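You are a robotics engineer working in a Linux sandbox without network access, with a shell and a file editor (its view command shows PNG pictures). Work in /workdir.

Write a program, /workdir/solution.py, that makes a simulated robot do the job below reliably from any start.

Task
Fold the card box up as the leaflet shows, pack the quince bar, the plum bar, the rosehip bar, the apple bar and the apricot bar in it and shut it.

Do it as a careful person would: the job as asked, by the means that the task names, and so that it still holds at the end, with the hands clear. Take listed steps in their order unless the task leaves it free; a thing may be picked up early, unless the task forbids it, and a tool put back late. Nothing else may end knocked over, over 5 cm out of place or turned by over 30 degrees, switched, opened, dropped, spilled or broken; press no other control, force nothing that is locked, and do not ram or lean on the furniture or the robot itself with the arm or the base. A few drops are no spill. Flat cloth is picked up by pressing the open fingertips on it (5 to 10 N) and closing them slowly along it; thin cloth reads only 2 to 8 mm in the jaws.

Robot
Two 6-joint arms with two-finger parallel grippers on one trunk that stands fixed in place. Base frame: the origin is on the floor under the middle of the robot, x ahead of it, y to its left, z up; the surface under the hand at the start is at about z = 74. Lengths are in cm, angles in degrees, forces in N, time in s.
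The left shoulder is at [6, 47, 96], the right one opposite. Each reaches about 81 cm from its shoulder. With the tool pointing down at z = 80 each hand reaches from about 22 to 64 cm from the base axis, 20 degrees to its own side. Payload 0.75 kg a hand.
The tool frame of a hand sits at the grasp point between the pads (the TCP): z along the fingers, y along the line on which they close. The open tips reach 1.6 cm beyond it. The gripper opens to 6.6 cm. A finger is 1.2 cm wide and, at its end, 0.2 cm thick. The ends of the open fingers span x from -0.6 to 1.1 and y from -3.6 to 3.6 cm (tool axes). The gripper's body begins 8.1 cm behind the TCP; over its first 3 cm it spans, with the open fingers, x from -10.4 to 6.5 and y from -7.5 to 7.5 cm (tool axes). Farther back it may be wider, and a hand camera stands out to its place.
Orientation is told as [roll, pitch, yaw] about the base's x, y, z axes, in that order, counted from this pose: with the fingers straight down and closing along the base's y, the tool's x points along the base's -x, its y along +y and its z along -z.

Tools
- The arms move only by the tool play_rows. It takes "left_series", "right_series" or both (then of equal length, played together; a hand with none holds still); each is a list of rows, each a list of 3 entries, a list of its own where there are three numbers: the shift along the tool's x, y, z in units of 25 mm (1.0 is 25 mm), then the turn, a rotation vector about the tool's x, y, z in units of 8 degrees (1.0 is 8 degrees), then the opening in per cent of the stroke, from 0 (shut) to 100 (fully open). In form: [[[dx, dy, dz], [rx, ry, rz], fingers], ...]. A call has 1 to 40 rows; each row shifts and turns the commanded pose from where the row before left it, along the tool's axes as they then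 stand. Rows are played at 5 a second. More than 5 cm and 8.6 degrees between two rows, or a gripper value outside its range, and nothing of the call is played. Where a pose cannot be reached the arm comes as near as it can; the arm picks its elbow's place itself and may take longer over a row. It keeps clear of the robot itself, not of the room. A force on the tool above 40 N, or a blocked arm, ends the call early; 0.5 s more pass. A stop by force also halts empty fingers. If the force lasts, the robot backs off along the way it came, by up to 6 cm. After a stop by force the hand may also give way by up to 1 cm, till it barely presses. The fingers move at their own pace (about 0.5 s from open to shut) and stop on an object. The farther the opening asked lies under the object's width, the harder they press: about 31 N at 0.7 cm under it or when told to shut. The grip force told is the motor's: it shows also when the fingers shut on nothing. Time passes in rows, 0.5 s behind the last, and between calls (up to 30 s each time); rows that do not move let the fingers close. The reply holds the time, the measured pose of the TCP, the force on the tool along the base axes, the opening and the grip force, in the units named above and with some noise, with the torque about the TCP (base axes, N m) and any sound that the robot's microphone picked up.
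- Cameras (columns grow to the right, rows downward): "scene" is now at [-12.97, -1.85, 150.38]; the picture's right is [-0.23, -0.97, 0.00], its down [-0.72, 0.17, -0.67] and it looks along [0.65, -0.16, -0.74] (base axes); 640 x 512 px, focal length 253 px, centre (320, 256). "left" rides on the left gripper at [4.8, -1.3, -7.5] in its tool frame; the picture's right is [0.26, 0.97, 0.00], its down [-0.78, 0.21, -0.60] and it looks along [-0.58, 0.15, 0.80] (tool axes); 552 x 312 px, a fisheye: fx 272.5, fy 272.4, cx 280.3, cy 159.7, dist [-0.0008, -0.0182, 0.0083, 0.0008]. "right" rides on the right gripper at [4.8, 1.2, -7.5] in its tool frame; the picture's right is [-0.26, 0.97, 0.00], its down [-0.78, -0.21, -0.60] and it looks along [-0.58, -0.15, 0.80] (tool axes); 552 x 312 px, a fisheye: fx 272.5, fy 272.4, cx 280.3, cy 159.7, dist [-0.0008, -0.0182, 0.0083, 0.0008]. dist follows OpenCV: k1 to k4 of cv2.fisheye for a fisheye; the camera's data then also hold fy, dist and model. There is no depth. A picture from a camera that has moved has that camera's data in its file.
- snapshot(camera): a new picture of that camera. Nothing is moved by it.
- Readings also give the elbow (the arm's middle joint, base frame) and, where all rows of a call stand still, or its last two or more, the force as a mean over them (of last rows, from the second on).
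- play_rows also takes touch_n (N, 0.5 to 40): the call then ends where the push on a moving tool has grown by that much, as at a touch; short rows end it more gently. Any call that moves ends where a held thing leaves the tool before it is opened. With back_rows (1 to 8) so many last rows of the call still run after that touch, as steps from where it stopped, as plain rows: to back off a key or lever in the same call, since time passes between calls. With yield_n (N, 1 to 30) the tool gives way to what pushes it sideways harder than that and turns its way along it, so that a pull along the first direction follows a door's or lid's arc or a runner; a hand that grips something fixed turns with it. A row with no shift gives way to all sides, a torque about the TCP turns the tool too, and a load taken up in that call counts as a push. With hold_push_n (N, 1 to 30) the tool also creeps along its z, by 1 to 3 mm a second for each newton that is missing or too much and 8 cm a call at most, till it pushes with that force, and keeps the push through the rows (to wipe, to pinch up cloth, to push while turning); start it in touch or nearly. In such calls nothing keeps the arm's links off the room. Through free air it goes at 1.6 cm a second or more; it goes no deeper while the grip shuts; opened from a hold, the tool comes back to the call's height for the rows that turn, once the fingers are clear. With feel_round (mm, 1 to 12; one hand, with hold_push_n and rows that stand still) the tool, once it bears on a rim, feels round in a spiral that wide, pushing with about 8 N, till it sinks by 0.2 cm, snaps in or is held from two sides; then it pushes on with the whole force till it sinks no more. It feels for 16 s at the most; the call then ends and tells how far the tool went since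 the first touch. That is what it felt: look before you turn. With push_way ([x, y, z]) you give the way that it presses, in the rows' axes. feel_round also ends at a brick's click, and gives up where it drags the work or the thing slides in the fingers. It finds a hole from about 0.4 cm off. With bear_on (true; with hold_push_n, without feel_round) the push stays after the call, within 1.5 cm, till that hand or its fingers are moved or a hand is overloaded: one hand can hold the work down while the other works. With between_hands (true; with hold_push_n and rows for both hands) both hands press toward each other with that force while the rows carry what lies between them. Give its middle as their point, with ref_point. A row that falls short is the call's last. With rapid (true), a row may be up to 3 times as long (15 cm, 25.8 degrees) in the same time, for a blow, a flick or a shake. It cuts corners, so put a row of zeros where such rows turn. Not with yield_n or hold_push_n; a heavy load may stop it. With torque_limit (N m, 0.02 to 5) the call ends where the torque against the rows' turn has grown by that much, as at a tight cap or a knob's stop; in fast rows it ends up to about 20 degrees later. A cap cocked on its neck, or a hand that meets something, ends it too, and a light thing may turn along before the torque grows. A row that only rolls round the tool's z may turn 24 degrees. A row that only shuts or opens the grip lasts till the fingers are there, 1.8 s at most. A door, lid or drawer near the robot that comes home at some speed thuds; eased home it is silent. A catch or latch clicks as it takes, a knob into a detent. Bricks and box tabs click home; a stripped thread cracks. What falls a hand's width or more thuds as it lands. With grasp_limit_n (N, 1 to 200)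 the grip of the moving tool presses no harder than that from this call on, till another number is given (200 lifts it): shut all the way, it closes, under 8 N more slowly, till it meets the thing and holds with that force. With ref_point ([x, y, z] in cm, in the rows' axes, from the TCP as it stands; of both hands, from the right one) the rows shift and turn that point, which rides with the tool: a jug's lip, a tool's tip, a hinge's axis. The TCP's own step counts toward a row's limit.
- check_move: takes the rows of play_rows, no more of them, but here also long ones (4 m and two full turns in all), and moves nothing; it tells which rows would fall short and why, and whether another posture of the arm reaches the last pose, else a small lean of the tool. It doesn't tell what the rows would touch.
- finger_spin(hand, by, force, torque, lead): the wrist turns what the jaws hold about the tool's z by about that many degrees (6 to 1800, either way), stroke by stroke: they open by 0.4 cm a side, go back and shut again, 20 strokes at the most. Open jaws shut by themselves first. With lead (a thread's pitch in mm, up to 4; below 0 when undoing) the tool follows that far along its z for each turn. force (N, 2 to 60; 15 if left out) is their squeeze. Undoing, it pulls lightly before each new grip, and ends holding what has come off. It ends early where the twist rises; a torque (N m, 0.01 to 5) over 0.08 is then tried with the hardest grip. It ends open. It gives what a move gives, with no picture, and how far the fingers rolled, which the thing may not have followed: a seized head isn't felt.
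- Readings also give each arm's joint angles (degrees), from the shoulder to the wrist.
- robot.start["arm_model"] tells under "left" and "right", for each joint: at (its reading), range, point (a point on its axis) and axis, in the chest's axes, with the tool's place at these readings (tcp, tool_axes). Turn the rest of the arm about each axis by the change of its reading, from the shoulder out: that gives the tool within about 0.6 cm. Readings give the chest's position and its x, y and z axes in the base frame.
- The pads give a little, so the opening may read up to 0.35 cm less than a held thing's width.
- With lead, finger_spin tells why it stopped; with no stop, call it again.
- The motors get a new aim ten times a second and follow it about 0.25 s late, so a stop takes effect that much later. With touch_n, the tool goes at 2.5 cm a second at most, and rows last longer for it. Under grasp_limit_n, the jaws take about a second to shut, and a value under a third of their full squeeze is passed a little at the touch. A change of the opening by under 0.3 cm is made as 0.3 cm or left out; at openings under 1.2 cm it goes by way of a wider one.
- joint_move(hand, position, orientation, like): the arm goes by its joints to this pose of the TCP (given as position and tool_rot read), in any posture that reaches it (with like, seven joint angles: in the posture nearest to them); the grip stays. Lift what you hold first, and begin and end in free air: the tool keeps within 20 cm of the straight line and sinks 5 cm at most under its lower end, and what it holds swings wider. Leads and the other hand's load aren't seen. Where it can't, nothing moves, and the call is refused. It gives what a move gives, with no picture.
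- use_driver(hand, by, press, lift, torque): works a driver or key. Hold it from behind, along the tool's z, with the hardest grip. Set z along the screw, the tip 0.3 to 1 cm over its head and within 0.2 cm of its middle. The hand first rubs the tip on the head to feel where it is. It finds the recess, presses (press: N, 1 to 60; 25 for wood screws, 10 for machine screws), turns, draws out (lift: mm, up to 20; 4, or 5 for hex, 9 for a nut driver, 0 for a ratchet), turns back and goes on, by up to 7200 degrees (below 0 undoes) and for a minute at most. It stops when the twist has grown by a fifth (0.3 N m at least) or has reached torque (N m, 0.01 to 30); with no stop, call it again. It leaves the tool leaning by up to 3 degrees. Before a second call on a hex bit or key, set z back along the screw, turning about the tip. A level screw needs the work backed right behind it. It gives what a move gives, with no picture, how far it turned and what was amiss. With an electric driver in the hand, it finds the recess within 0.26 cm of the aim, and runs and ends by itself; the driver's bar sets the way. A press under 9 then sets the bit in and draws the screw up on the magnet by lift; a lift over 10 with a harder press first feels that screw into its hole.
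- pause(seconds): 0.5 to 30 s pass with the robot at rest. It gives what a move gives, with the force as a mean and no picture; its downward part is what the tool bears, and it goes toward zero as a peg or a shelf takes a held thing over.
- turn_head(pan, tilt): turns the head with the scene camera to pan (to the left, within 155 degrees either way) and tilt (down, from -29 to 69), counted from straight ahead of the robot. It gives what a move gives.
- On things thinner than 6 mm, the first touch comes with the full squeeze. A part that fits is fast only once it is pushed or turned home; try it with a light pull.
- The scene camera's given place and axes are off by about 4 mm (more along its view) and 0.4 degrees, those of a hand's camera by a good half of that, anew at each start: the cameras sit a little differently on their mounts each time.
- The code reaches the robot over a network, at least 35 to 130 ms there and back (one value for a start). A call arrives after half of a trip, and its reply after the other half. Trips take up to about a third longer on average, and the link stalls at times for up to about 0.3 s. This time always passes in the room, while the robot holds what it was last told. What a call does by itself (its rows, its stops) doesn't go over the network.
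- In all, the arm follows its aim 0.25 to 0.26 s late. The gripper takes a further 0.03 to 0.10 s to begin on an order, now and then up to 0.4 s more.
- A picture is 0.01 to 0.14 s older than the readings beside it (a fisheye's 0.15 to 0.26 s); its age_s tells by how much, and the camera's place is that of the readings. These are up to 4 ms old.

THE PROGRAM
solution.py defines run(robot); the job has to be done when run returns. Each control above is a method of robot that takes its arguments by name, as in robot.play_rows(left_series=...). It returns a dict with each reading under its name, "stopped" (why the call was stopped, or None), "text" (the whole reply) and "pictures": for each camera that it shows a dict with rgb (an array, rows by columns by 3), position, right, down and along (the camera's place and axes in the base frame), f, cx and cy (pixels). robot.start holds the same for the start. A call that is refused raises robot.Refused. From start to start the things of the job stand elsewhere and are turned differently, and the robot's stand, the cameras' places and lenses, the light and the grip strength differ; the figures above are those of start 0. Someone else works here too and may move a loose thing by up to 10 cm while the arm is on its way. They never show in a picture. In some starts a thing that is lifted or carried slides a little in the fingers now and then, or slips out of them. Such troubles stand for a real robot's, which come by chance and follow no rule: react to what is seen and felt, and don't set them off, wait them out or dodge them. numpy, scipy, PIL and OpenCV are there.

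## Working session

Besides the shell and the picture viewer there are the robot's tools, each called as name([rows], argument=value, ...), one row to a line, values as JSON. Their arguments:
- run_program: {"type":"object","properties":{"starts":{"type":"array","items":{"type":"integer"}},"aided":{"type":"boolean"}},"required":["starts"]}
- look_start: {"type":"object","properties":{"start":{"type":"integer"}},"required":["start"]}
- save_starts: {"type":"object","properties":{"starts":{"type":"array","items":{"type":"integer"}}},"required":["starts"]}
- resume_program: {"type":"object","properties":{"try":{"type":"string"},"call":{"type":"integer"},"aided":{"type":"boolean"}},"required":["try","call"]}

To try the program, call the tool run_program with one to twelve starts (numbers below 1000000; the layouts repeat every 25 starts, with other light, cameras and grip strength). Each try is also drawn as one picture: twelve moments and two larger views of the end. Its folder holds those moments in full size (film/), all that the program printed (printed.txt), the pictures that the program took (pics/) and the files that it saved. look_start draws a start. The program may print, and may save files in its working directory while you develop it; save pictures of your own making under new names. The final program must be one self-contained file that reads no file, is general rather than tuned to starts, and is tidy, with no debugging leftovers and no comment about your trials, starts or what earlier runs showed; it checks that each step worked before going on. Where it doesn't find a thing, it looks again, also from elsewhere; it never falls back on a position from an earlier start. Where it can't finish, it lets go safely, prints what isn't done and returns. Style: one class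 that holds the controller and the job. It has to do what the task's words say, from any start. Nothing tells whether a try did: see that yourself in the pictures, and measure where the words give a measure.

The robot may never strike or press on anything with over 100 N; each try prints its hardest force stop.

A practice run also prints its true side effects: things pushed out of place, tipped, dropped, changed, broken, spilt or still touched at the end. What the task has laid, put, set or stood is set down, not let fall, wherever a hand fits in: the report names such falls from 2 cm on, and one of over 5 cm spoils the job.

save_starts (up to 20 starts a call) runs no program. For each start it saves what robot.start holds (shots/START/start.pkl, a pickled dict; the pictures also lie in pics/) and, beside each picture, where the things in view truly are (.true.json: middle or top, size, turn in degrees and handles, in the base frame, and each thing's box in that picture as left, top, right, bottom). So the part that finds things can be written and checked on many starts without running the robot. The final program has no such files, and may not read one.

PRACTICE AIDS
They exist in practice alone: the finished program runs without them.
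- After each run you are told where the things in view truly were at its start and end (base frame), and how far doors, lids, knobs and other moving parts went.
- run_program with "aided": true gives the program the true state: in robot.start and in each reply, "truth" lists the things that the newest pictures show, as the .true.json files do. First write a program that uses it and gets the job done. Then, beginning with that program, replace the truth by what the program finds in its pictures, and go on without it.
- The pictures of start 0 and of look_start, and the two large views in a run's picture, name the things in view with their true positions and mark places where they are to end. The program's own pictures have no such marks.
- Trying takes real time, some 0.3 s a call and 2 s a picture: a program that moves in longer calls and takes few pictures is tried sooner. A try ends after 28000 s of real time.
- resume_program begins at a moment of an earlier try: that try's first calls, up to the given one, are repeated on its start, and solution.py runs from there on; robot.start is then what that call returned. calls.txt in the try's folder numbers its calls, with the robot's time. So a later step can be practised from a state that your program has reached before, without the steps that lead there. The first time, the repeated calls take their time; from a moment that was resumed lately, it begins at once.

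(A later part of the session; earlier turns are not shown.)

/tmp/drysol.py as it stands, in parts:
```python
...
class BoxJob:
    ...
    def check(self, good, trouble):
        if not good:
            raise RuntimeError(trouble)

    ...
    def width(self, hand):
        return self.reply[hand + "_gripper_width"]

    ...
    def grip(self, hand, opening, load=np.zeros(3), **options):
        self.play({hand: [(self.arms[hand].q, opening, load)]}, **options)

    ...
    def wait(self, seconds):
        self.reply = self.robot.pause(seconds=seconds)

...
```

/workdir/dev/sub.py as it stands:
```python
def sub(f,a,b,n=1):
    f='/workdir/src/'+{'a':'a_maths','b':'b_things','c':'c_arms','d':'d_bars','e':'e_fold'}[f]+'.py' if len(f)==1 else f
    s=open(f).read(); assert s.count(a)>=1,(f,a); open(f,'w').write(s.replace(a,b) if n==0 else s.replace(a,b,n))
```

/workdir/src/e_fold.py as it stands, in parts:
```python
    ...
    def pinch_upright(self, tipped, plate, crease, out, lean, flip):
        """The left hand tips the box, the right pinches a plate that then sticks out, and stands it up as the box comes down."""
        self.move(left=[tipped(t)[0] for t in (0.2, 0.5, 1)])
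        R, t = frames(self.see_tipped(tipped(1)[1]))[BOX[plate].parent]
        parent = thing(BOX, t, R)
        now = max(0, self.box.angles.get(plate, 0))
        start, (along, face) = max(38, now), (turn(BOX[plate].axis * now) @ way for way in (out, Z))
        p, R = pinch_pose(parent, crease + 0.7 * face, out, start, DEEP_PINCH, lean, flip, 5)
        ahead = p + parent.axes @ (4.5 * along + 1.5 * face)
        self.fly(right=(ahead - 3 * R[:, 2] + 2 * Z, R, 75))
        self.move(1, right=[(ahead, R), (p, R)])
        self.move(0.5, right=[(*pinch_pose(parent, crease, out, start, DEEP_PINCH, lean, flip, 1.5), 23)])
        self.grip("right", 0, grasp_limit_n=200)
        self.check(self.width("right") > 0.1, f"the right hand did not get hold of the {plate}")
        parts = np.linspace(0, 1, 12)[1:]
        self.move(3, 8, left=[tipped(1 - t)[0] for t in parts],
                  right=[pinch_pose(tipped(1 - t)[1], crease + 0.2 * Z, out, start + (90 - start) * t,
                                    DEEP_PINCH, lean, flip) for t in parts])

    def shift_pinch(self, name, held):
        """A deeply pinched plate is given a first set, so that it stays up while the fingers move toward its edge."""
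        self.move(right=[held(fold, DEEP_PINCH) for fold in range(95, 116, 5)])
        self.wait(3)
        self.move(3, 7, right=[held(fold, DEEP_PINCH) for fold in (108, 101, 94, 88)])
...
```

```bash
cd /workdir; cat src/b_things.py
```

```text
# ---------------------------------------------------------------------- the things

def mirrored(half):
    return half + flipped(half)


def flipped(points):
    return [(-u, v) for u, v in points[::-1]]


def slab(parent, crease, out, outline, thick=0.3, label=np.zeros((0, 3))):
    """A convex plate, hinged to its parent; all is given on the flat blank. label: points on a white label's edges."""
    corners = np.c_[outline, np.zeros(len(outline))]
    points, tangents = [], []
    for a, b in zip(corners, np.roll(corners, -1, 0)):
        if norm(b - a) > 0.9:
            for t in np.linspace(0.3, norm(b - a) - 0.3, int(norm(b - a) / 0.45)):
                points += [a + unit(b - a) * t + Z * z for z in (0, thick)]
                tangents += [unit(b - a)] * 2
    faces = np.vstack([np.cross(unit(np.roll(corners, -1, 0) - corners), Z), -Z, Z])
    return SimpleNamespace(
        parent=parent, crease=np.array([*crease, 0.15]), axis=np.cross([*out, 0], Z), faces=faces,
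        bounds=np.r_[np.sum(faces[:-2] * corners, 1), 0, thick], middle=corners.mean(0) + Z * thick / 2,
        points=np.reshape(points, (-1, 3)), tangents=np.reshape(tangents, (-1, 3)), label=label)


SIDE = [(9.15, -9.33), (13.25, -9.33), (13.25, 9.33), (9.15, 9.33)]
FRONT_EAR = [(9.45, 9.33), (13.07, 9.33), (13.07, 12.45), (12.08, 14.48), (9.45, 14.48)]
BACK_EAR = [(9.45, -14.02), (12.07, -14.02), (13.06, -12.0), (13.06, -9.33), (9.45, -9.33)]
WING = [(8.7, -31.5), (11.92, -30.2), (11.93, -18.0), (11.5, -16.9), (10.8, -15.65), (9.7, -14.55), (8.7, -14.1)]
TAB = [(3.25, 18.25), (6.8, 18.25), (6.65, 18.53), (3.4, 18.53)]
BOX = {
    "floor": slab(None, (0, 0), (0, 0), mirrored([(9.15, -9.66), (9.15, 9.67)])),
    "far side": slab("floor", (9.15, 0), (1, 0), SIDE),
    "near side": slab("floor", (-9.15, 0), (-1, 0), flipped(SIDE)),
    "far front ear": slab("far side", (0, 9.33), (0, 1), FRONT_EAR),
    "near front ear": slab("near side", (0, 9.33), (0, 1), flipped(FRONT_EAR)),
    "far back ear": slab("far side", (0, -9.33), (0, -1), BACK_EAR),
    "near back ear": slab("near side", (0, -9.33), (0, -1), flipped(BACK_EAR)),
    "front wall": slab("floor", (0, 9.67), (0, 1), mirrored([(9.3, 9.67), (9.3, 13.77)])),
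    "wall top": slab("front wall", (0, 13.77), (0, 1), mirrored([(8.85, 13.77), (8.85, 14.45)])),
    "inner wall": slab("wall top", (0, 14.45), (0, 1), mirrored([(8.85, 14.45), (8.63, 18.25)])),
    "far tab": slab("inner wall", (0, 0), (0, 0), TAB),
    "near tab": slab("inner wall", (0, 0), (0, 0), flipped(TAB)),
    "back wall": slab("floor", (0, -9.66), (0, -1), mirrored([(9.15, -13.74), (9.15, -9.66)])),
    "lid": slab("back wall", (0, -13.74), (0, -1), mirrored([(8.7, -32.1), (8.7, -13.74)])),
    "flap": slab("lid", (0, -32.1), (0, -1), mirrored([(6.98, -35.45), (8.15, -32.1)])),
    "far wing": slab("lid", (8.7, 0), (1, 0), WING),
    "near wing": slab("lid", (-8.7, 0), (-1, 0), flipped(WING)),
}
BAR = {"bar": slab(None, (0, 0), (0, 0), mirrored([(2.2, -2.9), (2.2, 2.9)]), 1.8,
                   grid(np.linspace(-1.6, 1.6, 11), (-1.2, 1.2), 1.8))}


def thing(shape, origin, axes, angles=()):
    return SimpleNamespace(shape=shape, origin=np.array(origin, float), axes=axes, angles=dict(angles))


def frames(it):
    """For each plate, the turn and shift that take points of the flat shape to where they now are."""
    placed = {}
    for name, plate in it.shape.items():
        R, t = placed.get(plate.parent, (it.axes, it.origin))
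        fold = turn(plate.axis * it.angles.get(name, 0))
        placed[name] = R @ fold, t + R @ (plate.crease - fold @ plate.crease)
    return placed


def changed(it, change, creases=()):
    """The thing shifted and turned in its own axes by change[:6], and bent at these creases by the rest."""
    angles = {**it.angles, **{name: it.angles.get(name, 0) + by for name, by in zip(creases, change[6:])}}
    return thing(it.shape, it.origin + it.axes @ change[:3], it.axes @ turn(change[3:6]), angles)


def covers(it, eye, points):
    """Whether the lines of sight from the eye through these points meet the thing."""
    hit = np.zeros(len(points), bool)
    for name, (R, t) in frames(it).items():
        plate = it.shape[name]
        rate = (points - eye) @ R @ plate.faces.T + 1e-12
        at = (plate.bounds - plate.faces @ R.T @ (eye - t)) / rate
        hit |= np.where(rate < 0, at, 0).max(1) < np.where(rate > 0, at, np.inf).min(1)
    return hit


# ---------------------------------------------------------------------- pictures

def camera_axes(picture):
    return Rotation.from_matrix(np.column_stack([picture["right"], picture["down"], picture["along"]])).as_matrix()


def make_view(picture, position, axes):
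    """A picture, balanced on the pale table, as maps of how pale and how coloured each pixel is."""
    rgb = cv2.GaussianBlur(picture["rgb"].astype(np.float32), (0, 0), 0.6) + 8
    view = SimpleNamespace(position=position, axes=axes, dist=picture.get("dist"),
                           focal=np.array([picture["f"], picture.get("fy", picture["f"])]),
                           centre=np.array([picture["cx"], picture["cy"]]))
    ground = np.stack(np.meshgrid(np.arange(24, 60), np.arange(-55, 30), TABLE), -1).reshape(-1, 3)
    colours = np.stack([sample(rgb[..., k], project(view, ground)) for k in range(3)], 1)
    colours = colours[np.isfinite(colours[:, 0])]
    colours = colours if len(colours) > 50 else rgb.reshape(-1, 3)
    table = colours[colours[:, 2] >= 0.75 * np.percentile(colours[:, 2], 90)]
    dim = table[table.max(1) <= max(255, np.percentile(table.max(1), 5))]
    white = np.median(dim / dim[:, 2:], 0) * np.median(table[:, 2])
    weight = (rgb / np.minimum(white, 255)).min(2, keepdims=True) ** 12
    glare = cv2.GaussianBlur(np.dstack([rgb * weight, weight])[::4, ::4], (0, 0), 4)
    glare = cv2.resize(glare, rgb.shape[1::-1])
    view.rgb = rgb * (glare[..., 3:] + 0.1) / (glare[..., :3] + 0.1 * white)
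    view.pale = view.rgb.min(2)
    view.tint = np.log((view.rgb.max(2) + 0.1) / (view.pale + 0.1))
    return view


def project(view, points):
    q = (points - view.position) @ view.axes
    if view.dist is None:
        return view.centre + view.focal * q[..., :2] / np.maximum(q[..., 2:], 1e-3)
    r = np.maximum(np.hypot(q[..., :1], q[..., 1:2]), 1e-9)
    angle = np.minimum(np.arctan2(r, q[..., 2:]), 1.4)
    return view.centre + view.focal * q[..., :2] / r * angle * np.polyval([*view.dist[::-1], 1], angle ** 2)


def sample(image, pixels):
    return map_coordinates(image, [pixels[..., 1] - 0.5, pixels[..., 0] - 0.5], order=1, cval=np.nan)


def silhouette(it, eye):
    """Points on the thing's outline as seen from the eye, and on its label's: plate, place on it, place, and the way outward."""
    names, local, points, outs, printed = [], [], [], [], []
    for name, (R, t) in frames(it).items():
        plate = it.shape[name]
        world = plate.points @ R.T + t
        out = unit(np.cross(world - eye, plate.tangents @ R.T))
        outs.append(out * np.sign(np.sum(out * ((plate.points - plate.middle) @ R.T), 1))[:, None])
        outs.append(-unit(plate.label * Y) @ R.T)
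        names += [name] * len(world) + [name] * len(plate.label)
        local += [plate.points, plate.label]
        points += [world, plate.label @ R.T + t]
        printed += [False] * len(world) + [True] * len(plate.label)
    parts = [np.array(names), np.vstack(local), np.vstack(points), np.vstack(outs), np.array(printed)]
    for beyond in (0.02, 0.35, 0.8):
        free = parts[4] | ~covers(it, eye, parts[2] + beyond * parts[3])
        parts = [part[free] for part in parts]
    return parts[:4]


def contrast(view, inside, outside):
    """How much the pixels at these places look like a coloured thing beside the pale table, from -1 to 1."""
    a, b = project(view, inside), project(view, outside)
    step = np.clip((sample(view.tint, a) - sample(view.tint, b)) / 0.25, -1, 1)
    return np.nan_to_num(np.where(step > 0, step * (sample(view.pale, b) > sample(view.pale, a)), step))


def best_move(view, it, pivot, moves, margin):
    """The thing, moved by whichever (shift, turn about the pivot) best lays its outline on the picture's."""
    _, _, points, outs = silhouette(it, view.position)
    keep = slice(None, None, max(1, len(points) // 120))
    turns = Rotation.from_rotvec(moves[:, 3:], degrees=True).as_matrix()
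    inside, outside = [(points[keep] + side * margin * outs[keep] - pivot) @ turns.transpose(0, 2, 1)
                       + pivot + moves[:, None, :3] for side in (-1, 1)]
    best = contrast(view, inside, outside).sum(1).argmax()
    return thing(it.shape, pivot + turns[best] @ (it.origin - pivot) + moves[best, :3], turns[best] @ it.axes, it.angles)


def find_edges(view, points, outs, reach):
    """Pixels of outline points, their normals, and how far along these an edge against the table lies (or nan)."""
    pixels = project(view, points)
    normals = unit(project(view, points + 0.02 * outs) - pixels + 1e-9)
    steps = np.arange(-reach - 3, reach + 3.1, 0.5)
    line = pixels[:, None] + steps[:, None] * normals[:, None]
    along = normals[:, None, ::-1] * (1, -1)
    pale, tint = [sum(sample(image, line + k * along) for k in (-1, 0, 1)) / 3 for image in (view.pale, view.tint)]
    slope = np.nan_to_num(pale[:, 6:-4] - pale[:, 4:-6])
    real = (tint[:, :-10] - tint[:, 10:] > 0.12) & (pale[:, 10:] > 1.12 * pale[:, :-10]) & (pale[:, 10:] > 0.3)
    before, here, after = slope[:, :-2], slope[:, 1:-1], slope[:, 2:]
    score = here * (real[:, 1:-1] & (here >= before) & (here > after))
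    rows, k = np.arange(len(points)), score.argmax(1)
    fine = 0.25 * (before - after) / np.minimum(before - 2 * here + after, -1e-6)
    return pixels, normals, np.where(score[rows, k] > 0.03, steps[6:-6][k] + fine[rows, k], np.nan)


def fit(views, guess, spread, bends=None, reaches=(6, 4, 3, 2, 2), slack=1.2):
    """Lay a thing's outline on the pictures; spread and bends tell how far pose and creases may be off."""
    creases = list(bends or ())
    prior = np.diag(np.maximum(np.r_[spread, [bends[name] for name in creases]], 1e-3) ** -2.0)
    change = np.zeros(len(prior))
    for reach in reaches:
        it = changed(guess, change, creases)
        nudged = [frames(changed(guess, change + 0.01 * way, creases)) for way in np.eye(len(change))]
        gaps, rates, plates = [], [], []
        for view in views:
            names, local, points, outs = silhouette(it, view.position)
            pixels, normals, gap = find_edges(view, points, outs, reach)
            moved = np.zeros((len(change), len(points), 3))
            for name in set(names):
                moved[:, names == name] = [local[names == name] @ f[name][0].T + f[name][1] for f in nudged]
            found = np.isfinite(gap)
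            rates.append(np.sum((project(view, moved) - pixels) * normals, 2).T[found] / 0.01)
            gaps.append(gap[found])
            plates.append(names[found])
        gap, rate, step = np.concatenate(gaps), np.vstack(rates), np.zeros(len(change))
        for scale in np.maximum(reach / np.array([1.5, 2, 3, 4]), 0.6 * slack):
            weight = (1 + ((gap - rate @ step) / scale) ** 2) ** -2
            known = rate.T @ (rate * weight[:, None])
            step = np.linalg.solve(known + prior, rate.T @ (weight * gap) - prior @ change)
        change = change + step
    it = changed(guess, change, creases)
    it.known, it.doubt = known, np.sqrt(np.diag(np.linalg.inv(known + prior)))
    it.matched = list(np.concatenate(plates)[np.abs(gap - rate @ step) < slack])
    return it


def bent(it, angles):
    return thing(it.shape, it.origin, it.axes, {**it.angles, **angles})


def best_fold(view, it, choices):
    """The thing with whichever of these angles covers most card and least bare table; the earlier wins a tie."""
    options = [bent(it, angles) for angles in choices]
    points = np.vstack([(part * plate.points[::4] + (1 - part) * plate.middle) @ R.T + t
                        for option in options for name, (R, t) in frames(option).items()
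                        for plate in [it.shape[name]] for part in (0.5, 0.8, 1) if len(plate.points)])
    pixels, once = np.unique(np.round(project(view, points)), axis=0, return_index=True)
    tint, pale = sample(view.tint, pixels), sample(view.pale, pixels)
    evidence = 1.0 * ((tint > 0.2) & (pale > 0.15)) - ((tint < 0.12) & (pale > 0.4))
    scores = np.array([evidence @ covers(option, view.position, points[once]) for option in options])
    return options[np.argmax(scores >= scores.max() - 6)]


def sighting(view, it, q=None):
    """What a fit tells of a camera's place: the thing's pose in the camera's axes, and how far to trust it."""
    scatter = np.linalg.inv(it.known / 0.8 ** 2 + 1e-3 * np.eye(6)) + np.diag(np.r_[[0.04] * 3, [0.08] * 3] ** 2)
    return (q, view.axes.T @ (it.origin - view.position), view.axes.T @ it.axes,
            np.linalg.cholesky(np.linalg.inv(scatter)).T)


def camera_errors(camera, usual, blank, sightings):
    """The errors for which camera(q, errors) sees the blank where it lies, and each sighting's misfit."""
    def misfit(errors):
        parts = []
        for q, offset, axes, trust in sightings:
            p, R = camera(q, errors)
            parts.append(trust @ np.r_[blank.axes.T @ (p + R @ offset - blank.origin), turn_of(blank.axes.T @ R @ axes)])
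        return np.r_[np.concatenate(parts), errors / usual]

    best = least_squares(misfit, np.zeros(len(usual)), x_scale=usual, max_nfev=10)
    return best.x, np.linalg.norm(best.fun[:-len(usual)].reshape(-1, 6), axis=1)


CELL = 0.4
PLAN = np.stack(np.meshgrid(np.arange(20, 74, CELL), np.arange(-30, 50, CELL), TABLE, indexing="ij"), -1)[:, :, 0]
# each wrapper's hue, how far it may be off, its least tint and its least brightness
WRAPPERS = {"quince": (55, 20, 0.12, 0.55), "plum": (290, 32, 0.2, 0.2), "rosehip": (1, 14, 0.3, 0.4),
            "apple": (100, 27, 0.15, 0.3), "apricot": (28, 13, 0.25, 0.6)}


def fit_bar(view, middle):
    """The bar that lies about here, with a score from 0 to 2 of how well its outline and label show."""
    tints = np.nan_to_num(sample(view.tint, project(view, middle + grid(range(-2, 3), range(-2, 3), 1.8))))
    gain = 0.45 / np.clip(np.percentile(tints, 80), 0.15, 0.45)  # glare washes a wrapper's colour out
    view = SimpleNamespace(**{**vars(view), "tint": view.tint * gain, "pale": view.pale ** gain})
    zoom = view.focal[0] / norm(middle - view.position)
    reaches = np.round(np.maximum(zoom * np.array([0.5, 0.3, 0.2]), (3, 2, 2)))
    moves, bars = grid(np.arange(-2, 2.1, 0.5), np.arange(-2, 2.1, 0.5), 0, 0, 0, (-15, 0, 15)), []
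    for yaw in (0, 45, 90, 135):
        guess = best_move(view, thing(BAR, middle, turn(Z * yaw)), middle, moves, 0.5)
        bars.append(fit([view], guess, (1, 1, 0, 0, 0, 15), None, reaches, max(1.2, 0.1 * zoom)))
        _, _, points, outs = silhouette(bars[-1], view.position)
        outline, label = np.split(contrast(view, points - outs / 2, points + outs / 2), [-len(BAR["bar"].label)])
        bars[-1].score = len(bars[-1].matched) / len(points) + (outline.mean() + label.reshape(2, -1).mean(1).min()) / 2
    return max(bars, key=lambda bar: bar.score)


def find_bars(view, box):
    """The bars on the table beside the box; one bar may be found more than once."""
    points, bars = PLAN + 1.3 * Z, []
    hsv = cv2.cvtColor(view.rgb.astype(np.float32), cv2.COLOR_RGB2HSV)
    for hue, off, tint, bright in WRAPPERS.values():
        wrapper = (np.abs((hsv[..., 0] - hue + 180) % 360 - 180) < off) & (view.tint > tint) & (hsv[..., 2] > bright)
        shown = np.nan_to_num(sample(wrapper * 1.0, project(view, points)))
        shown[shown > 0] *= ~covers(box, view.position, points[shown > 0])
        blobs = cv2.GaussianBlur(shown, (0, 0), 2.2 / CELL) - cv2.GaussianBlur(shown, (0, 0), 5 / CELL)
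        for _ in range(6):
            if blobs.max() > 0.04:
                near = np.linalg.norm(PLAN - PLAN[np.unravel_index(blobs.argmax(), blobs.shape)], axis=2) < 4.5
                bars.append(fit_bar(view, np.average(PLAN[near], 0, shown[near] + 1e-9)))
                blobs[near] = 0
    return [bar for bar in bars if bar.score > 1]


def clearance(bar, point):
    """How far a point lies beside a bar."""
    return norm(np.maximum(np.abs(bar.axes.T @ (point - bar.origin))[:2] - (2.2, 2.9), 0))


def distinct(bars):
    """These bars, the clearest first, without those that would lie within a clearer one."""
    kept = []
    for bar in sorted(bars, key=lambda bar: -bar.score):
        if all(clearance(other, at(bar, 0, v, 0)) > 0.2 for other in kept for v in (-2, 0, 2)):
            kept.append(bar)
    return kept


def find_packed(view, box):
    """Where bars lie in the box, in its axes: each shows a white label between two coloured ends."""
    places, found = grid(np.arange(-7.2, 7.3, CELL), np.arange(-7.2, 7.3, CELL), 2.1), []
    turns = np.array([turn(Z * yaw) for yaw in range(0, 180, 20)])
    spots = places[:, None, None] + grid((-1.2, 0, 1.2), (-2, 0, 2), 0) @ turns
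    tint = sample(view.tint, project(view, box.origin + spots @ box.axes.T))
    ends, label = np.minimum(tint[..., :3], tint[..., 6:]).min(2), tint[..., 3:6].max(2)
    steps = np.nan_to_num((ends + 0.1) / (label + 0.1) * (label < 0.25))
    while steps.max() > 1.25:
        k, way = np.unravel_index(steps.argmax(), steps.shape)
        found.append(places[k, :2])
        steps[(np.abs((spots - places[k]) @ turns[way].T) < (2.2, 2.9, 1)).all(3).any(2)] = 0
    return found


def bare_table(view, things):
    """For each cell of the plan, how far it is to the next thing or table edge."""
    pixels = project(view, PLAN)
    bare = (sample(view.pale, pixels) > 0.4) & (sample(view.tint, pixels) < 0.17)
    for it in things:
        bare[bare] = ~covers(it, view.position, PLAN[bare])
    return cv2.distanceTransform(cv2.medianBlur(bare.astype(np.uint8), 5), cv2.DIST_L2, 5) * CELL


def bar_grasp(bar, lead, tilt):
    """Tool pose on a bar; the fingers lean by tilt along the level way that is turned by lead from its length."""
    way = turn(Z * (heading(bar.axes) + lead)) @ Y
    R = tool_axes(way * sin(tilt) - Z * cos(tilt), np.cross(Z, way))
    return bar.origin + Z * (0.45 + 0.6 * sin(tilt)) + way * 0.5 * sin(tilt) - R @ fingertip(), R


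def pinch_pose(box, crease, out, fold, reach, lean, flip, width=0.3):
    """Tool pose on a plate that stands at the angle fold, the tips reach from its crease; opens outward."""
    along = box.axes @ (out * cos(fold) + Z * sin(fold))
    face = box.axes @ (Z * cos(fold) - out * sin(fold))
    R = tool_axes(-along * cos(lean) + box.axes @ np.cross(out, Z) * sin(lean), face * flip)
    return at(box, crease) + along * reach + face * 0.15 - R @ fingertip(flip, width), R


def at(it, *place):
    return it.origin + it.axes @ np.hstack(place)


def swung(pose, pivot, rotation):
    """A position and axes, turned about a pivot."""
    return pivot + rotation @ (pose[0] - pivot), rotation @ pose[1]


def lid_angles(opened):
    """The folds of back wall and lid when the lid has been swung this far from lying flat."""
    back = min(0.85 * opened, 90)
    return {"back wall": back, "lid": opened - back}


def wall_chain(front, top):
    """Where the inner wall's crease lies, seen from the front wall's crease."""
    return np.array([0, 4.1 * cos(front) + 0.68 * cos(front + top), 4.1 * sin(front) + 0.68 * sin(front + top)])
```

```bash
cd /workdir; cat dev/v1.py; cat dev/lg.sh; cat dev/build.py; ls runs | tail -20; ls runs/071_start12 | head
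```

```text
exec(open('/workdir/dev/v0.py').read())
class Run:
    def __init__(s,name):
        s.d=glob.glob(f'/workdir/runs/{name}*')[0]; P=pickle.load(open(s.d+'/log.pkl','rb')); s.L,s.off,s.P=P['log'],P['off'],P
        s.states={k:(n,pickle.loads(b)) for k,(n,b) in P['states'].items()}; st=s.states[max(k for k in s.states if k<100)][1]; s.arms,s.se=st['arms'],st['scene_errors']
        S=[(i+s.off,e[1]['camera']) for i,e in enumerate(s.L) if e[0]=='snapshot']; fs=sorted((f for f in glob.glob(s.d+'/pics/*.png') if '/000_' not in f),key=lambda f:int(f.split('/')[-1].split('_')[0]))[-len(S):]
        s.snaps={i:(h,f) for (i,h),f in zip(S,fs)}
    def reading(s,i): return reading(s.L,i-s.off)
    def q(s,i,h): a=s.arms[h]; a.name=h; return readq(a,s.reading(i))
    def pose(s,i,h): return true_pose(s.arms[h],s.q(i,h))
    def view(s,i):
        h,f=s.snaps[i]; c=load(f)
        if h=='scene': return c,make_view(c,c['position']+s.se[:3],turn(s.se[3:])@camera_axes(c))
        return c,make_view(c,*camera_pose(s.arms[h],s.q(i,h),s.arms[h].errors))
    def truth(s,i):
        t={}
        for e in s.L[:i-s.off+1]: t.update({x['name']:x for x in e[2].get('truth') or []})
        return t
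    def box(s,i):
        b=true_box({x['name']:x for x in s.L[i-s.off][2].get('truth') or []}) or true_box(s.truth(i)); b.angles=true_box(s.truth(i)).angles; return b
    def bar(s,i,name): x=s.truth(i)[name+' bar']; return thing(BAR,np.r_[x['centre'][:2],x['centre'][2]-.9],turn(Z*x['yaw']))
#!/bin/bash
# lg.sh RUN FROMSTEP [TOSTEP] [drop-regex of angles]
f=$(ls -d /workdir/runs/$1*|head -1)/all.txt
awk -v a="== $2 " -v b="== ${3:-99} " 'index($0,a)==1{p=1} index($0,b)==1{p=0} p' $f | grep -v " snap " | sed -E -e 's/<<lambda>:[0-9]*//; s/box \[/[/; s/<[a-z_]*:[0-9]*//' -e "s/ (${4:-XX})=-?[0-9]+//g" -e 's/  */ /g; s/\[ /[/g' | cut -c1-190
"""build.py final | dev [last=N] [from=RUN:STEP] [v=1]"""
import sys,glob,pickle,base64
o=dict(a.split('=') for a in sys.argv[2:]); s=''.join(open(f).read() for f in sorted(glob.glob('/workdir/src/*.py')))
if sys.argv[1]=='dev':
    off,state,first=0,None,0
    if 'from' in o:
        run,first=o['from'].split(':'); first=int(first); d=glob.glob(f'/workdir/runs/{run}*')[0]; off,state=pickle.load(open(d+'/log.pkl','rb'))['states'][first]; state=base64.b64encode(state).decode(); print('resume',d.split('/')[-1],off)
    s+=open('/workdir/dev/harness.py').read()+f"\nOFF={off}\nFIRST={first}\nLAST={o.get('last',99)}\nVERBOSE={o.get('v',0)}\nSTATE={state!r}\n"
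open('/workdir/solution.py','w').write(s)
066_start22
066_start23
066_start4
066_start9
070_start0
070_start11
070_start3
070_start4
070_start5
070_start6
070_start7
070_start8
071_start12
071_start13
071_start14
071_start16
071_start17
071_start18
071_start19
071_start20
all.txt
calls.txt
film
film.png
log.pkl
pics
printed.txt
solution.py
```

```bash
cd /workdir; cat dev/harness.py; dev/lg.sh 071_start12 9 10 'ns|fs|nfe|ffe|nbe|fbe' | head -50; cat runs/071_start12/printed.txt | tail -30
```

```text
# ---- dev harness
import os,sys,pickle,base64,time
np.set_printoptions(precision=2,suppress=True,linewidth=200)
NAME={'right side':'near side','left side':'far side','right front ear':'near front ear','left front ear':'far front ear','right back ear':'near back ear','left back ear':'far back ear','front wall':'front wall','wall top':'wall top','inner wall':'inner wall','back wall':'back wall','lid':'lid','right lid wing':'near wing','left lid wing':'far wing','lid flap':'flap'}
SHORT=dict(zip(NAME.values(),'R L RF LF RB LB F T I B Lid RW LW Fl'.split()))
def true_box(t):
    K={'card box left side':((9.15,0,.15),-Y),'card box right side':((-9.15,0,.15),Y),'card box front wall':((0,9.67,.15),X),'card box back wall':((0,-9.66,.15),-X)}
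    a=[];b=[];da=[];db=[]
    if 'card box' in t: a.append((0,0,.15)); b.append(t['card box']['centre'])
    for k,(p,ax) in K.items():
        if k in t: a.append(p); b.append(t[k]['pivot']); da.append(ax*10); db.append(np.array(t[k]['axis'])*10)
    if len(a)<3: return None
    a=np.array(a);b=np.array(b); B=Rotation.align_vectors(np.vstack([b-b.mean(0),db]),np.vstack([a-a.mean(0),da]))[0].as_matrix(); O=b.mean(0)-B@a.mean(0); O[2]=max(O[2]+.02,74)
    return thing(BOX,O,B)
class Log:
    def __init__(s,robot):
        s._r=robot; s.start=robot.start; s.Refused=robot.Refused; s.log=[('start',{}, {k:v for k,v in robot.start.items() if k!='pictures'})]; s.job=None
    def __getattr__(s,name):
        f=getattr(s._r,name)
        def g(**kw):
            r=f(**kw); s.log.append((name,kw,{k:v for k,v in r.items() if k!='pictures'})); s.job.after(name,kw,r); return r
        return g
KEEP=('arms','scene_errors','box','handle','bars','packed','clicks','gauge','A','TB')
class Dev(BoxJob):
    def __init__(s,robot):
        super().__init__(robot); robot.job=s; s.A={}; s.TB=None; s.gauge=None; s.states={}; s.out=open('all.txt','w'); s.seen=[]; s.folds=[]; s.track=[]; s.bars_true={}; s.worst=np.zeros(3)
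    def make_arm(s,h): return None if STATE else super().make_arm(h)
    def n(s): return len(s.robot.log)-1+OFF
    def where(s):
        f=sys._getframe(1); o=[]
        while f:
            if f.f_code.co_name not in('run','g','after','play','move','fly','grip','shift','wait','look','look_round','<lambda>','wrapped','where','note') and f.f_code.co_filename==s.where.__code__.co_filename: o.append('%s:%d'%(f.f_code.co_name,f.f_lineno))
            f=f.f_back
        return '<'.join(o[:2])
    def angles(s): return ' '.join('%s=%.0f'%(SHORT[k],s.A[k]) for k in SHORT if abs(s.A.get(k,0))>2)
    def note(s,*a): print('   ',*a,file=s.out,flush=True)
    def after(s,name,kw,r):
        t={x['name']:x for x in r.get('truth') or []}
        for k,v in NAME.items():
            if 'card box '+k in t: s.A[v]=t['card box '+k]['now']
        s.TB=true_box(t) or s.TB; s.bars_true.update({k[:-4]:x for k,x in t.items() if k.endswith(' bar')}); o=''
        if name=='snapshot': print(s.n(),s.where(),'snap',kw['camera'],file=s.out); return
        old,s.reply=s.reply,r
        for h in HANDS:
            if h+'_series' in kw or kw.get('hand')==h:
                p,R=s.pose(h); pa,Ra=s.aim(h); a=s.arms[h]; s.track.append((s.n(),h,s.where(),a.q,a.way,a.load,s.read_joints(h))); o+=' %s e%s F%s w%.1f/%.0f'%(h[0],np.round(p-pa,1),np.round(r[h+'_ft_force']).astype(int),s.width(h),r[h+'_finger_force'])
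        s.reply=old
        ex=[l for l in r['text'].split('\n') if l and not l.startswith(('left_','chest','head','right_','clock','stops so far')) and 'joints allow' not in l]
        print(s.n(),s.where(),o,*(('box',np.round(s.TB.origin-74*Z,1),np.round(turn_of(s.TB.axes)).astype(int)) if s.TB else ()),s.angles(),*ex,file=s.out,flush=True)
    def off(s,it):
        D,t=s.gauge; return np.r_[s.TB.axes.T@(D@it.origin+t-s.TB.origin),turn_of(s.TB.axes.T@D@it.axes)]
    def see_fold(s,n):
        a=super().see_fold(n); s.note('fold',n,'seen %.0f true %.0f'%(a,s.A.get(n,0))); s.folds.append('%s%.0f/%.0f'%(SHORT[n],a,s.A.get(n,0))); return a
    def see_box(s,*a):
        v=super().see_box(*a); s.seen.append((s.n(),'box',pickle.dumps((s.box.origin,s.box.axes,s.box.angles,s.scene_errors))))
        if s.TB:
            if s.gauge is None: D=turn(Z*heading(s.TB.axes@s.box.axes.T)); s.gauge=D,(s.TB.origin-D@s.box.origin)*(1,1,0)
            d=s.off(s.box)[[0,1,5]]; s.note('seen off',d); s.worst=np.maximum(s.worst,abs(d))
        return v
    def see_tipped(s,e):
        it=super().see_tipped(e)
        if s.TB: s.note('tipped: expected off',s.off(e),'seen off',s.off(it),len(it.matched))
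        return it
    def check(s,good,trouble):
        if not good: s.note('CHECK',trouble); print(s.n(),end=' ')
        super().check(good,trouble)
    def steps(s):
        def wrap(k,text,f):
            def wrapped():
                s.states[k+100*s.retrying]=(s.n(),pickle.dumps({a:getattr(s,a) for a in KEEP if hasattr(s,a)}))
                print('==',k,text,file=s.out); f()
                if k==0: s.note({h:a.errors for h,a in s.arms.items()},s.scene_errors)
                if VERBOSE: print(k,text,s.n(),s.angles())
            return text,wrapped
        return [wrap(k,*x) for k,x in enumerate(super().steps())][FIRST:LAST]
def run(robot):
    robot=Log(robot); j=(DryJob if 'DryJob' in globals() else Dev)(robot); t0=time.time()
    if STATE:
        vars(j).update(pickle.loads(base64.b64decode(STATE))); j.box.shape=BOX; j.packed=list(j.packed.values()) if isinstance(j.packed,dict) else j.packed; [vars(a).setdefault('effort',1.) for a in j.arms.values()]
    try: j.run()
    finally:
        print('end',j.n(),j.angles(),'|',*j.folds,'worst sight',j.worst,'%.0fs'%(time.time()-t0)); pickle.dump(dict(off=OFF,log=robot.log,states=j.states,seen=j.seen,track=j.track),open('log.pkl','wb'))
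== 9 fold the near wing
 seen off [0.05 -0.12 -0. ]
277 take_front_wall:1032 l e[-0.1 0. -0.1] F[-6 14 1] w3.6/0 [37.3 -8.7 0. ] [0 0 -5] R=89 L=89 RF=90 LF=90 RB=88 LB=88 F=89 T=80 I=99
278 take_front_wall:1033 l e[-0.1 -0. -0.1] F[0 0 3] w3.6/0 [37.3 -8.7 0. ] [0 0 -5] R=89 L=89 RF=90 LF=90 RB=88 LB=88 F=89 T=80 I=99
279 take_front_wall:1034 l e[-0.1 -0. -0.2] F[-3 8 5] w0.8/33 [37.3 -8.7 0.1] [0 0 -5] R=89 L=89 RF=90 LF=90 RB=88 LB=88 F=90 T=80 I=101
280 place:1045 l e[0.1 -0.1 -0. ] F[3 -2 3] w0.8/33 [36.7 -4. 0.2] [0 0 10] R=89 L=89 RF=90 LF=90 RB=88 LB=88 F=90 T=80 I=101
 seen off [0.08 -0.19 0.05]
282 pinch_upright:1058 l e[0. -0. -0.] F[-9 12 1] w0.8/33 [37.5 -3.8 4.3] [-2 19 10] R=89 L=89 RF=90 LF=90 RB=88 LB=88 F=90 T=80 I=101
 tipped: expected off [0.14 -0.21 -0.22 -0.05 0.4 -0.1 ] seen off [0.19 -0.21 -0.26 0.56 -0.46 0.11] 282
284 pinch_upright:1065 r e[-0.1 0. -0.3] F[2 3 4] w5.0/0 [37.5 -3.9 4.4] [-2 20 10] R=89 L=89 RF=90 LF=90 RB=88 LB=88 F=90 T=80 I=101
285 pinch_upright:1066 r e[0. 0.1 -0. ] F[-5 -5 4] w5.0/0 [37.5 -4. 4.4] [-2 20 10] R=89 L=89 RF=90 LF=90 RB=88 LB=88 F=90 T=80 I=101
286 pinch_upright:1067 r e[0.1 0.2 -0.1] F[-6 -5 3] w1.4/4 [37.7 -3.8 4.3] [-1 19 10] R=89 L=89 RF=90 LF=90 RB=88 LB=88 F=90 T=80 I=101 RW=5
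287 pinch_upright:1068 r e[0.2 0.2 -0. ] F[-4 -6 2] w0.8/12 [37.7 -3.7 4.1] [0 19 10] R=89 L=89 RF=90 LF=90 RB=88 LB=88 F=90 T=80 I=101 RW=18
288 pinch_upright:1071 l e[0.2 0.3 -0.1] F[3 -1 4] w0.8/33 r e[0.1 0.4 -0. ] F[-8 -5 3] w0.7/10 [37. -3.6 0.1] [1 0 11] R=89 L=89 RF=90 LF=90 RB=88 LB=88 F=90 T=80 I=101 RW=71
289 fold_lid_part:1253 r e[0.3 0.4 0.4] F[-8 -5 10] w0.6/6 [37. -3.6 0.1] [0 0 11] R=89 L=89 RF=90 LF=90 RB=88 LB=88 F=90 T=80 I=101 RW=103
290 fold_lid_part:1255 [37. -3.6 0.1] [0 0 11] R=89 L=89 RF=90 LF=90 RB=88 LB=88 F=90 T=80 I=101 RW=104
291 fold_lid_part:1256 r e[0.1 0.3 0.2] F[4 5 -3] w0.2/33 [36.7 -3.8 0.1] [0 0 10] R=89 L=89 RF=90 LF=90 RB=88 LB=88 F=90 T=80 I=101 RW=74
292 fold_lid_part:1257 r e[0.1 0.3 0.2] F[-2 -2 0] w2.0/0 [36.7 -3.8 0. ] [0 0 10] R=89 L=89 RF=90 LF=90 RB=88 LB=88 F=90 T=80 I=101 RW=60
293 fold_lid_part:1258 r e[0.2 0.4 0.2] F[-1 -3 -6] w2.0/0 [36.7 -3.8 0.1] [0 0 10] R=89 L=89 RF=90 LF=90 RB=88 LB=88 F=90 T=80 I=101 RW=60
294 rest:693 r e[-0.1 0. -0.1] F[-1 0 -6] w6.6/0 [36.7 -3.8 0.1] [0 0 10] R=89 L=89 RF=90 LF=90 RB=88 LB=88 F=90 T=80 I=101 RW=60
 seen off [0.01 -0.18 -0.1 ]
296 look_from:734 r e[-0. -0. 0.1] F[-9 -9 -2] w6.6/0 [36.7 -3.8 0.1] [0 0 10] R=89 L=89 RF=90 LF=90 RB=88 LB=88 F=90 T=80 I=101 RW=60
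297 look_from:735 [36.7 -3.8 0.1] [0 0 10] R=89 L=89 RF=90 LF=90 RB=88 LB=88 F=90 T=80 I=101 RW=60
299 rest:693 r e[-0. -0.3 -0. ] F[8 2 3] w6.6/0 [36.7 -3.8 0. ] [0 0 10] R=89 L=89 RF=90 LF=90 RB=88 LB=88 F=90 T=80 I=101 RW=60
 fold near wing seen 59 true 60
471 Trouble with the step 'shut the box': the lid did not stay shut.
492 Trouble with the step 'shut the box': stopped in row 3 (right hand): the force on the tool passed its limit at 40 N (the readings are from after the stop); the commanded pose is now the measured one.
530 Trouble with the step 'shut the box': the lid did not stay shut.
534 Trouble with the step 'shut the box': the left hand did not get hold of the front wall.
541 Trouble with the step 'shut the box': stopped in row 1 (left hand): the force on the tool passed its limit at 40 N (the readings are from after the stop); the commanded pose is now the measured one.
Not done: shut the box.
end 545 R=89 L=92 RF=90 LF=90 RB=90 LB=90 F=89 T=89 I=90 B=53 Lid=58 RW=20 LW=101 Fl=94 | R84/85 L78/76 LF88/88 LB88/88 RF88/88 RB88/88 RW59/60 Fl82/80 Fl102/100 LW65/67 worst sight [0.24 1.99 1.4 ] 1249s
```

```bash
cd /workdir; for r in runs/06[5-9]_* runs/07*_*; do n=$(basename $r); echo -n "$n: "; for st in 9 12 10; do k=RW; [ $st = 12 ] && k=LW; [ $st = 10 ] && k=Fl; awk -v a="== $st " 'index($0,a)==1{p=1;next} /^== /{p=0} p' $r/all.txt | grep -E "pinch_upright|fold_lid_part" | grep " r e" | sed -n '3,6p' | sed -E "s/.* r e\[[^]]*\] F\[[^]]*\] (w[0-9.]+\/[0-9]+)(.*)/\1\2/" | awk -v k=$k '{a=0; for(i=2;i<=NF;i++) if(index($i,k"=")==1) a=substr($i,4); printf "%s:%s ", $1, a}'; echo -n " | "; done; echo; done
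```

```text
065_start0: w1.5/0:0 w0.4/31:28 w0.2/31:88 w0.2/31:116  | w1.5/1:0 w0.8/13:14 w0.8/12:68 w0.9/15:89  | w1.5/1:0 w0.7/8:17 w0.6/4:73 w1.7/2:63  | 
065_start22: w1.5/0:0 w0.7/20:20 w0.2/33:89 w0.2/32:117  |  | w1.5/0:0 w0.2/33:40 w0.2/34:89 w1.7/1:71  | 
065_start6: w1.4/2:4 w0.4/26:30 w0.2/26:89 w0.2/26:118  | w1.6/2:0 w0.6/18:24 w0.2/26:88 w0.2/26:116  | w1.6/0:0 w0.2/25:37 w0.2/25:89 w1.7/1:70  | 
065_start9:  |  |  | 
066_start1: w1.5/1:0 w0.7/16:19 w0.2/33:88 w0.2/33:116  | w1.5/0:0 w0.4/33:28 w0.2/33:90 w0.2/33:116  | w1.5/0:0 w0.7/9:18 w0.6/7:73 w1.7/2:63  | 
066_start10: w1.5/0:0 w0.3/33:31 w0.2/33:89 w0.2/33:117  | w1.5/0:0 w0.3/33:32 w0.2/33:90 w0.2/33:116  | w1.5/0:0 w0.2/33:38 w0.2/33:88 w1.7/1:70  | 
066_start15: w1.6/1:0 w0.3/30:32 w0.2/30:88 w0.2/30:116  | w1.5/0:0 w0.4/30:26 w0.2/30:88 w0.2/30:115  | w1.6/0:0 w0.2/30:39 w0.2/30:88 w1.7/1:70  | 
066_start2: w1.5/0:0 w0.3/31:30 w0.2/31:89 w0.2/31:116  | w1.5/0:0 w0.4/31:30 w0.2/32:89 w0.2/31:115  | w1.6/0:0 w0.2/31:38 w0.2/32:89 w1.7/1:70  | 
066_start22: w1.4/3:5 w0.3/32:32 w0.2/33:88 w0.2/32:116  | w1.5/1:0 w0.3/33:35 w0.2/33:90 w0.2/33:116  | w1.5/0:0 w0.2/33:39 w0.2/33:89 w1.7/1:70  | 
066_start23: w1.5/1:0 w0.6/17:23 w0.2/26:87 w0.2/26:115  | w1.5/0:0 w0.5/26:24 w0.2/26:86 w0.2/26:114  | w1.5/1:0 w0.2/24:37 w0.2/26:89 w1.7/1:71  | 
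066_start4: w1.6/0:0 w0.2/33:35 w0.2/33:88 w0.2/33:116  | w1.5/0:0 w0.3/33:34 w0.2/34:89 w0.2/33:114  | w1.5/0:0 w0.2/33:39 w0.2/33:89 w1.7/2:70  | 
066_start9: w1.4/3:4 w0.4/31:30 w0.2/31:88 w0.2/31:116  | w1.5/0:0 w0.4/31:24 w0.2/31:88 w0.2/31:114  | w1.5/0:0 w0.2/31:39 w0.2/30:89 w1.7/1:69  | 
070_start0: w1.6/0:0 w0.3/31:30 w0.2/31:88 w0.2/31:116  | w1.5/0:0 w0.5/31:24 w0.2/32:89 w0.2/31:116  | w1.5/0:0 w0.2/31:38 w0.2/31:88 w1.7/1:70  | 
070_start11: w1.5/0:0 w0.4/24:27 w0.2/24:86 w0.2/24:115  | w1.5/0:0 w0.6/24:20 w0.2/24:86 w0.2/24:114  | w1.5/1:0 w0.2/24:36 w0.2/24:88 w1.6/1:70  | 
070_start3: w1.5/1:0 w0.5/20:23 w0.2/30:87 w0.2/30:115  | w1.5/1:0 w0.4/30:27 w0.2/30:89 w0.2/30:115  | w1.5/0:0 w0.2/30:39 w0.2/30:89 w1.7/1:72  | 
070_start4: w1.5/0:0 w0.2/33:34 w0.2/33:88 w0.2/33:116  | w1.6/0:0 w0.3/33:35 w0.2/33:88 w0.2/33:115  | w1.6/0:0 w0.2/33:39 w0.2/33:89 w1.7/1:70  | 
070_start5: w1.5/1:0 w0.5/19:26 w0.2/30:88 w0.2/30:116  | w1.6/1:0 w0.4/30:27 w0.2/30:89 w0.2/30:115  | w1.5/0:0 w0.2/30:38 w0.2/30:89 w1.7/1:68  | 
070_start6: w1.5/1:0 w0.4/26:27 w0.2/26:87 w0.2/26:115  | w1.5/0:0 w0.5/26:24 w0.2/26:87 w0.2/26:114  | w1.6/0:0 w0.2/26:38 w0.2/26:88 w1.7/1:69  | 
070_start7: w1.5/0:0 w0.4/25:26 w0.2/25:87 w0.2/26:116  | w1.5/0:0 w0.5/25:23 w0.2/25:87 w0.2/25:114  | w1.5/0:0 w0.2/25:37 w0.2/26:88 w1.6/1:67  | 
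070_start8: w1.5/1:0 w0.7/17:19 w0.5/14:75 w0.2/22:114  | w1.6/0:0 w0.6/22:20 w0.3/22:83 w0.2/22:113  | w1.6/0:0 w0.3/22:33 w0.2/22:88 w1.6/1:67  | 
071_start12: w1.4/4:5 w0.8/12:18 w0.7/10:71 w0.6/6:103  | w1.5/1:0 w0.4/33:30 w0.2/33:90 w0.2/33:116  | w1.5/0:0 w0.2/33:39 w0.2/33:89 w0.2/33:115  | 
071_start13: w1.5/1:0 w0.8/11:15 w0.8/11:65 w0.8/9:96  | w1.5/1:0 w0.3/33:32 w0.2/33:89 w0.2/33:115  | w1.5/0:0 w0.2/33:39 w0.2/33:89 w0.2/33:115  | 
071_start14: w1.5/0:0 w0.5/22:24 w0.2/33:89 w0.2/33:117  | w1.5/0:0 w0.4/33:28 w0.2/33:88 w0.2/33:116  | w1.5/0:0 w0.2/33:39 w0.2/33:89 w0.2/32:115  | 
071_start16: w1.4/2:3 w0.6/17:20 w0.5/14:75 w0.2/21:114  | w1.5/0:0 w0.7/20:17 w0.4/21:77 w0.5/20:103  | w1.5/0:0 w0.3/21:33 w0.2/21:88 w0.2/21:114  | 
071_start17: w1.6/0:0 w0.3/25:30 w0.2/25:87 w0.2/25:115  | w1.5/0:0 w0.5/26:24 w0.2/24:88 w0.2/25:114  | w1.6/0:0 w0.2/25:37 w0.2/25:89 w0.2/25:114  | 
071_start18: w1.4/3:4 w0.2/33:34 w0.2/33:88 w0.2/33:116  | w1.5/0:0 w0.7/20:17 w0.2/33:89 w0.2/33:115  | w1.6/0:0 w0.8/9:17 w0.6/5:73 w0.2/33:115  | 
071_start19: w1.5/2:0 w0.6/18:21 w0.3/24:84 w0.2/24:114  | w1.5/0:0 w0.5/24:24 w0.2/24:86 w0.2/23:114  | w1.5/0:0 w0.2/24:38 w0.2/24:88 w0.2/24:115  | 
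071_start20: w1.4/3:4 w0.5/17:26 w0.2/25:87 w0.2/25:115  | w1.5/0:0 w0.5/26:24 w0.2/25:86 w0.2/25:114  | w1.5/0:0 w0.2/25:38 w0.2/25:88 w0.2/25:114  | 
```

```bash
cd /workdir; cp -r src /tmp/src_bak_071; python3 - <<'E'
exec(open('dev/sub.py').read())
sub('e','''        self.grip("right", 0, grasp_limit_n=200)
        self.check(self.width("right") > 0.1, f"the right hand did not get hold of the {plate}")
''','''        self.grip("right", 0, grasp_limit_n=200)
        self.grip("right", 0)
        self.wait(1)
        self.grip("right", 0, grasp_limit_n=200)
        self.grip("right", 0, grasp_limit_n=100)
        self.grip("right", 4)
        self.grip("right", 0)
        self.grip("right", 12)
        self.grip("right", 0)
        self.check(self.width("right") > 0.1, f"the right hand did not get hold of the {plate}")
''')
E
python3 dev/build.py dev from=071_start13:9 last=10
```

```text
resume 071_start13 272
```

resume_program(try="071_start13", call=272, aided=true)

```text
start 13: the program ran to its end; ended at 611 s after 32 calls; force stops 0; side effects: lt box front is still touched; lt box inner is still touched; picture: runs/072_start13/film.png
truly, at the start (base frame, cm): card box middle [39.9, -11.9, 74.1], turned -167.0 degrees; quince bar middle [30.2, 12.1, 74.9], turned -94.0 degrees; card box inside top [40.0, -12.0, 74.3], turned -167.0 degrees; plum bar middle [52.4, 24.4, 74.9], turned -158.0 degrees; rosehip bar middle [45.9, 14.6, 74.9], turned -54.0 degrees; apple bar middle [32.7, 23.3, 74.9], turned -172.0 degrees; apricot bar middle [59.1, -1.7, 74.9], turned -130.0 degrees; card box right front ear middle [26.3, -2.9, 74.1], turned to 0.0 degrees (shut 90.0, open 0.0); card box front wall middle [37.2, -0.5, 74.1],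 turned to -0.0 degrees (shut 90.0, open 0.0); card box wall top middle [36.7, 1.9, 74.1], turned to 0.0 degrees (shut 90.0, open 0.0); card box right side middle [29.0, -14.5, 74.1], turned to 0.0 degrees (shut 90.0, open 0.0); card box inner wall middle [36.1, 4.1, 74.1], turned to 0.0 degrees (shut 90.0, open 0.0); card box left front ear middle [48.1, 2.3, 74.1], turned to 0.0 degrees (shut 90.0, open 0.0); card box right back ear middle [31.7, -25.8, 74.1], turned to 0.0 degrees (shut 90.0, open 0.0); card box left side middle [50.8, -9.3, 74.1], turned to 0.0 degrees (shut 90.0, open 0.0); card box back wall middle [42.6, -23.3, 74.1], turned to -0.0 degrees (shut 90.0, open 0.0)
truly, at the end (base frame, cm): card box middle [35.3, -3.5, 74.2], turned -169.0 degrees; quince bar middle [30.6, 31.7, 74.9], turned 0.0 degrees; card box inside top [35.4, -3.6, 74.3], turned -169.0 degrees; plum bar middle [52.4, 24.4, 74.9], turned -158.0 degrees; rosehip bar middle [41.9, 21.4, 74.9], turned -180.0 degrees; apple bar middle [32.7, 23.3, 74.9], turned -172.0 degrees; apricot bar middle [40.0, 30.6, 74.9], turned 179.0 degrees; card box inner wall middle [33.7, 5.4, 76.3], turned to 99.7 degrees (shut 90.0, open 0.0); card box front wall middle [33.6, 6.1, 76.2], turned to 89.5 degrees (shut 90.0, open 0.0); card box wall top middle [33.6, 5.7, 78.3], turned to 80.9 degrees (shut 90.0, open 0.0); card box right front ear middle [27.1, 4.5, 76.3], turned to 89.5 degrees (shut 90.0, open 0.0); card box left front ear middle [40.1, 7.0, 76.3], turned to 89.5 degrees (shut 90.0, open 0.0); card box right side middle [26.3, -5.2, 76.2], turned to 88.6 degrees (shut 90.0, open 0.0); card box left side middle [44.4, -1.8, 76.2], turned to 88.6 degrees (shut 90.0, open 0.0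); card box right back ear middle [30.3, -14.0, 76.2], turned to 88.0 degrees (shut 90.0, open 0.0); card box left back ear middle [43.8, -11.4, 76.2], turned to 88.0 degrees (shut 90.0, open 0.0)
truly, parts that move: card box right front ear turns from 90 (shut) to 0 (open) degrees: 0 at the start, -25.5 to 150.5 on the way, 89.5 at the end; card box front wall turns from 90 (shut) to 0 (open) degrees: -0 at the start, -14.4 to 90.7 on the way, 89.5 at the end; card box wall top turns from 90 (shut) to 0 (open) degrees: 0 at the start, 0 to 97.6 on the way, 80.9 at the end; card box right side turns from 90 (shut) to 0 (open) degrees: 0 at the start, 0 to 146.8 on the way, 88.6 at the end; card box inner wall turns from 90 (shut) to 0 (open) degrees: 0 at the start, 0 to 107.9 on the way, 99.7 at the end; card box left front ear turns from 90 (shut) to 0 (open) degrees: 0 at the start, -20.2 to 151.9 on the way, 89.5 at the end; card box right back ear turns from 90 (shut) to 0 (open) degrees: 0 at the start, -25.9 to 152.3 on the way, 88 at the end; card box left side turns from 90 (shut) to 0 (open) degrees: 0 at the start, 0 to 144.3 on the way, 88.6 at the end
The box is folded, packed and shut.
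end 304 R=89 L=89 RF=90 LF=90 RB=88 LB=88 F=90 T=81 I=100 RW=67 | RW67/67 worst sight [0.08 0.16 0.14] 79s
```

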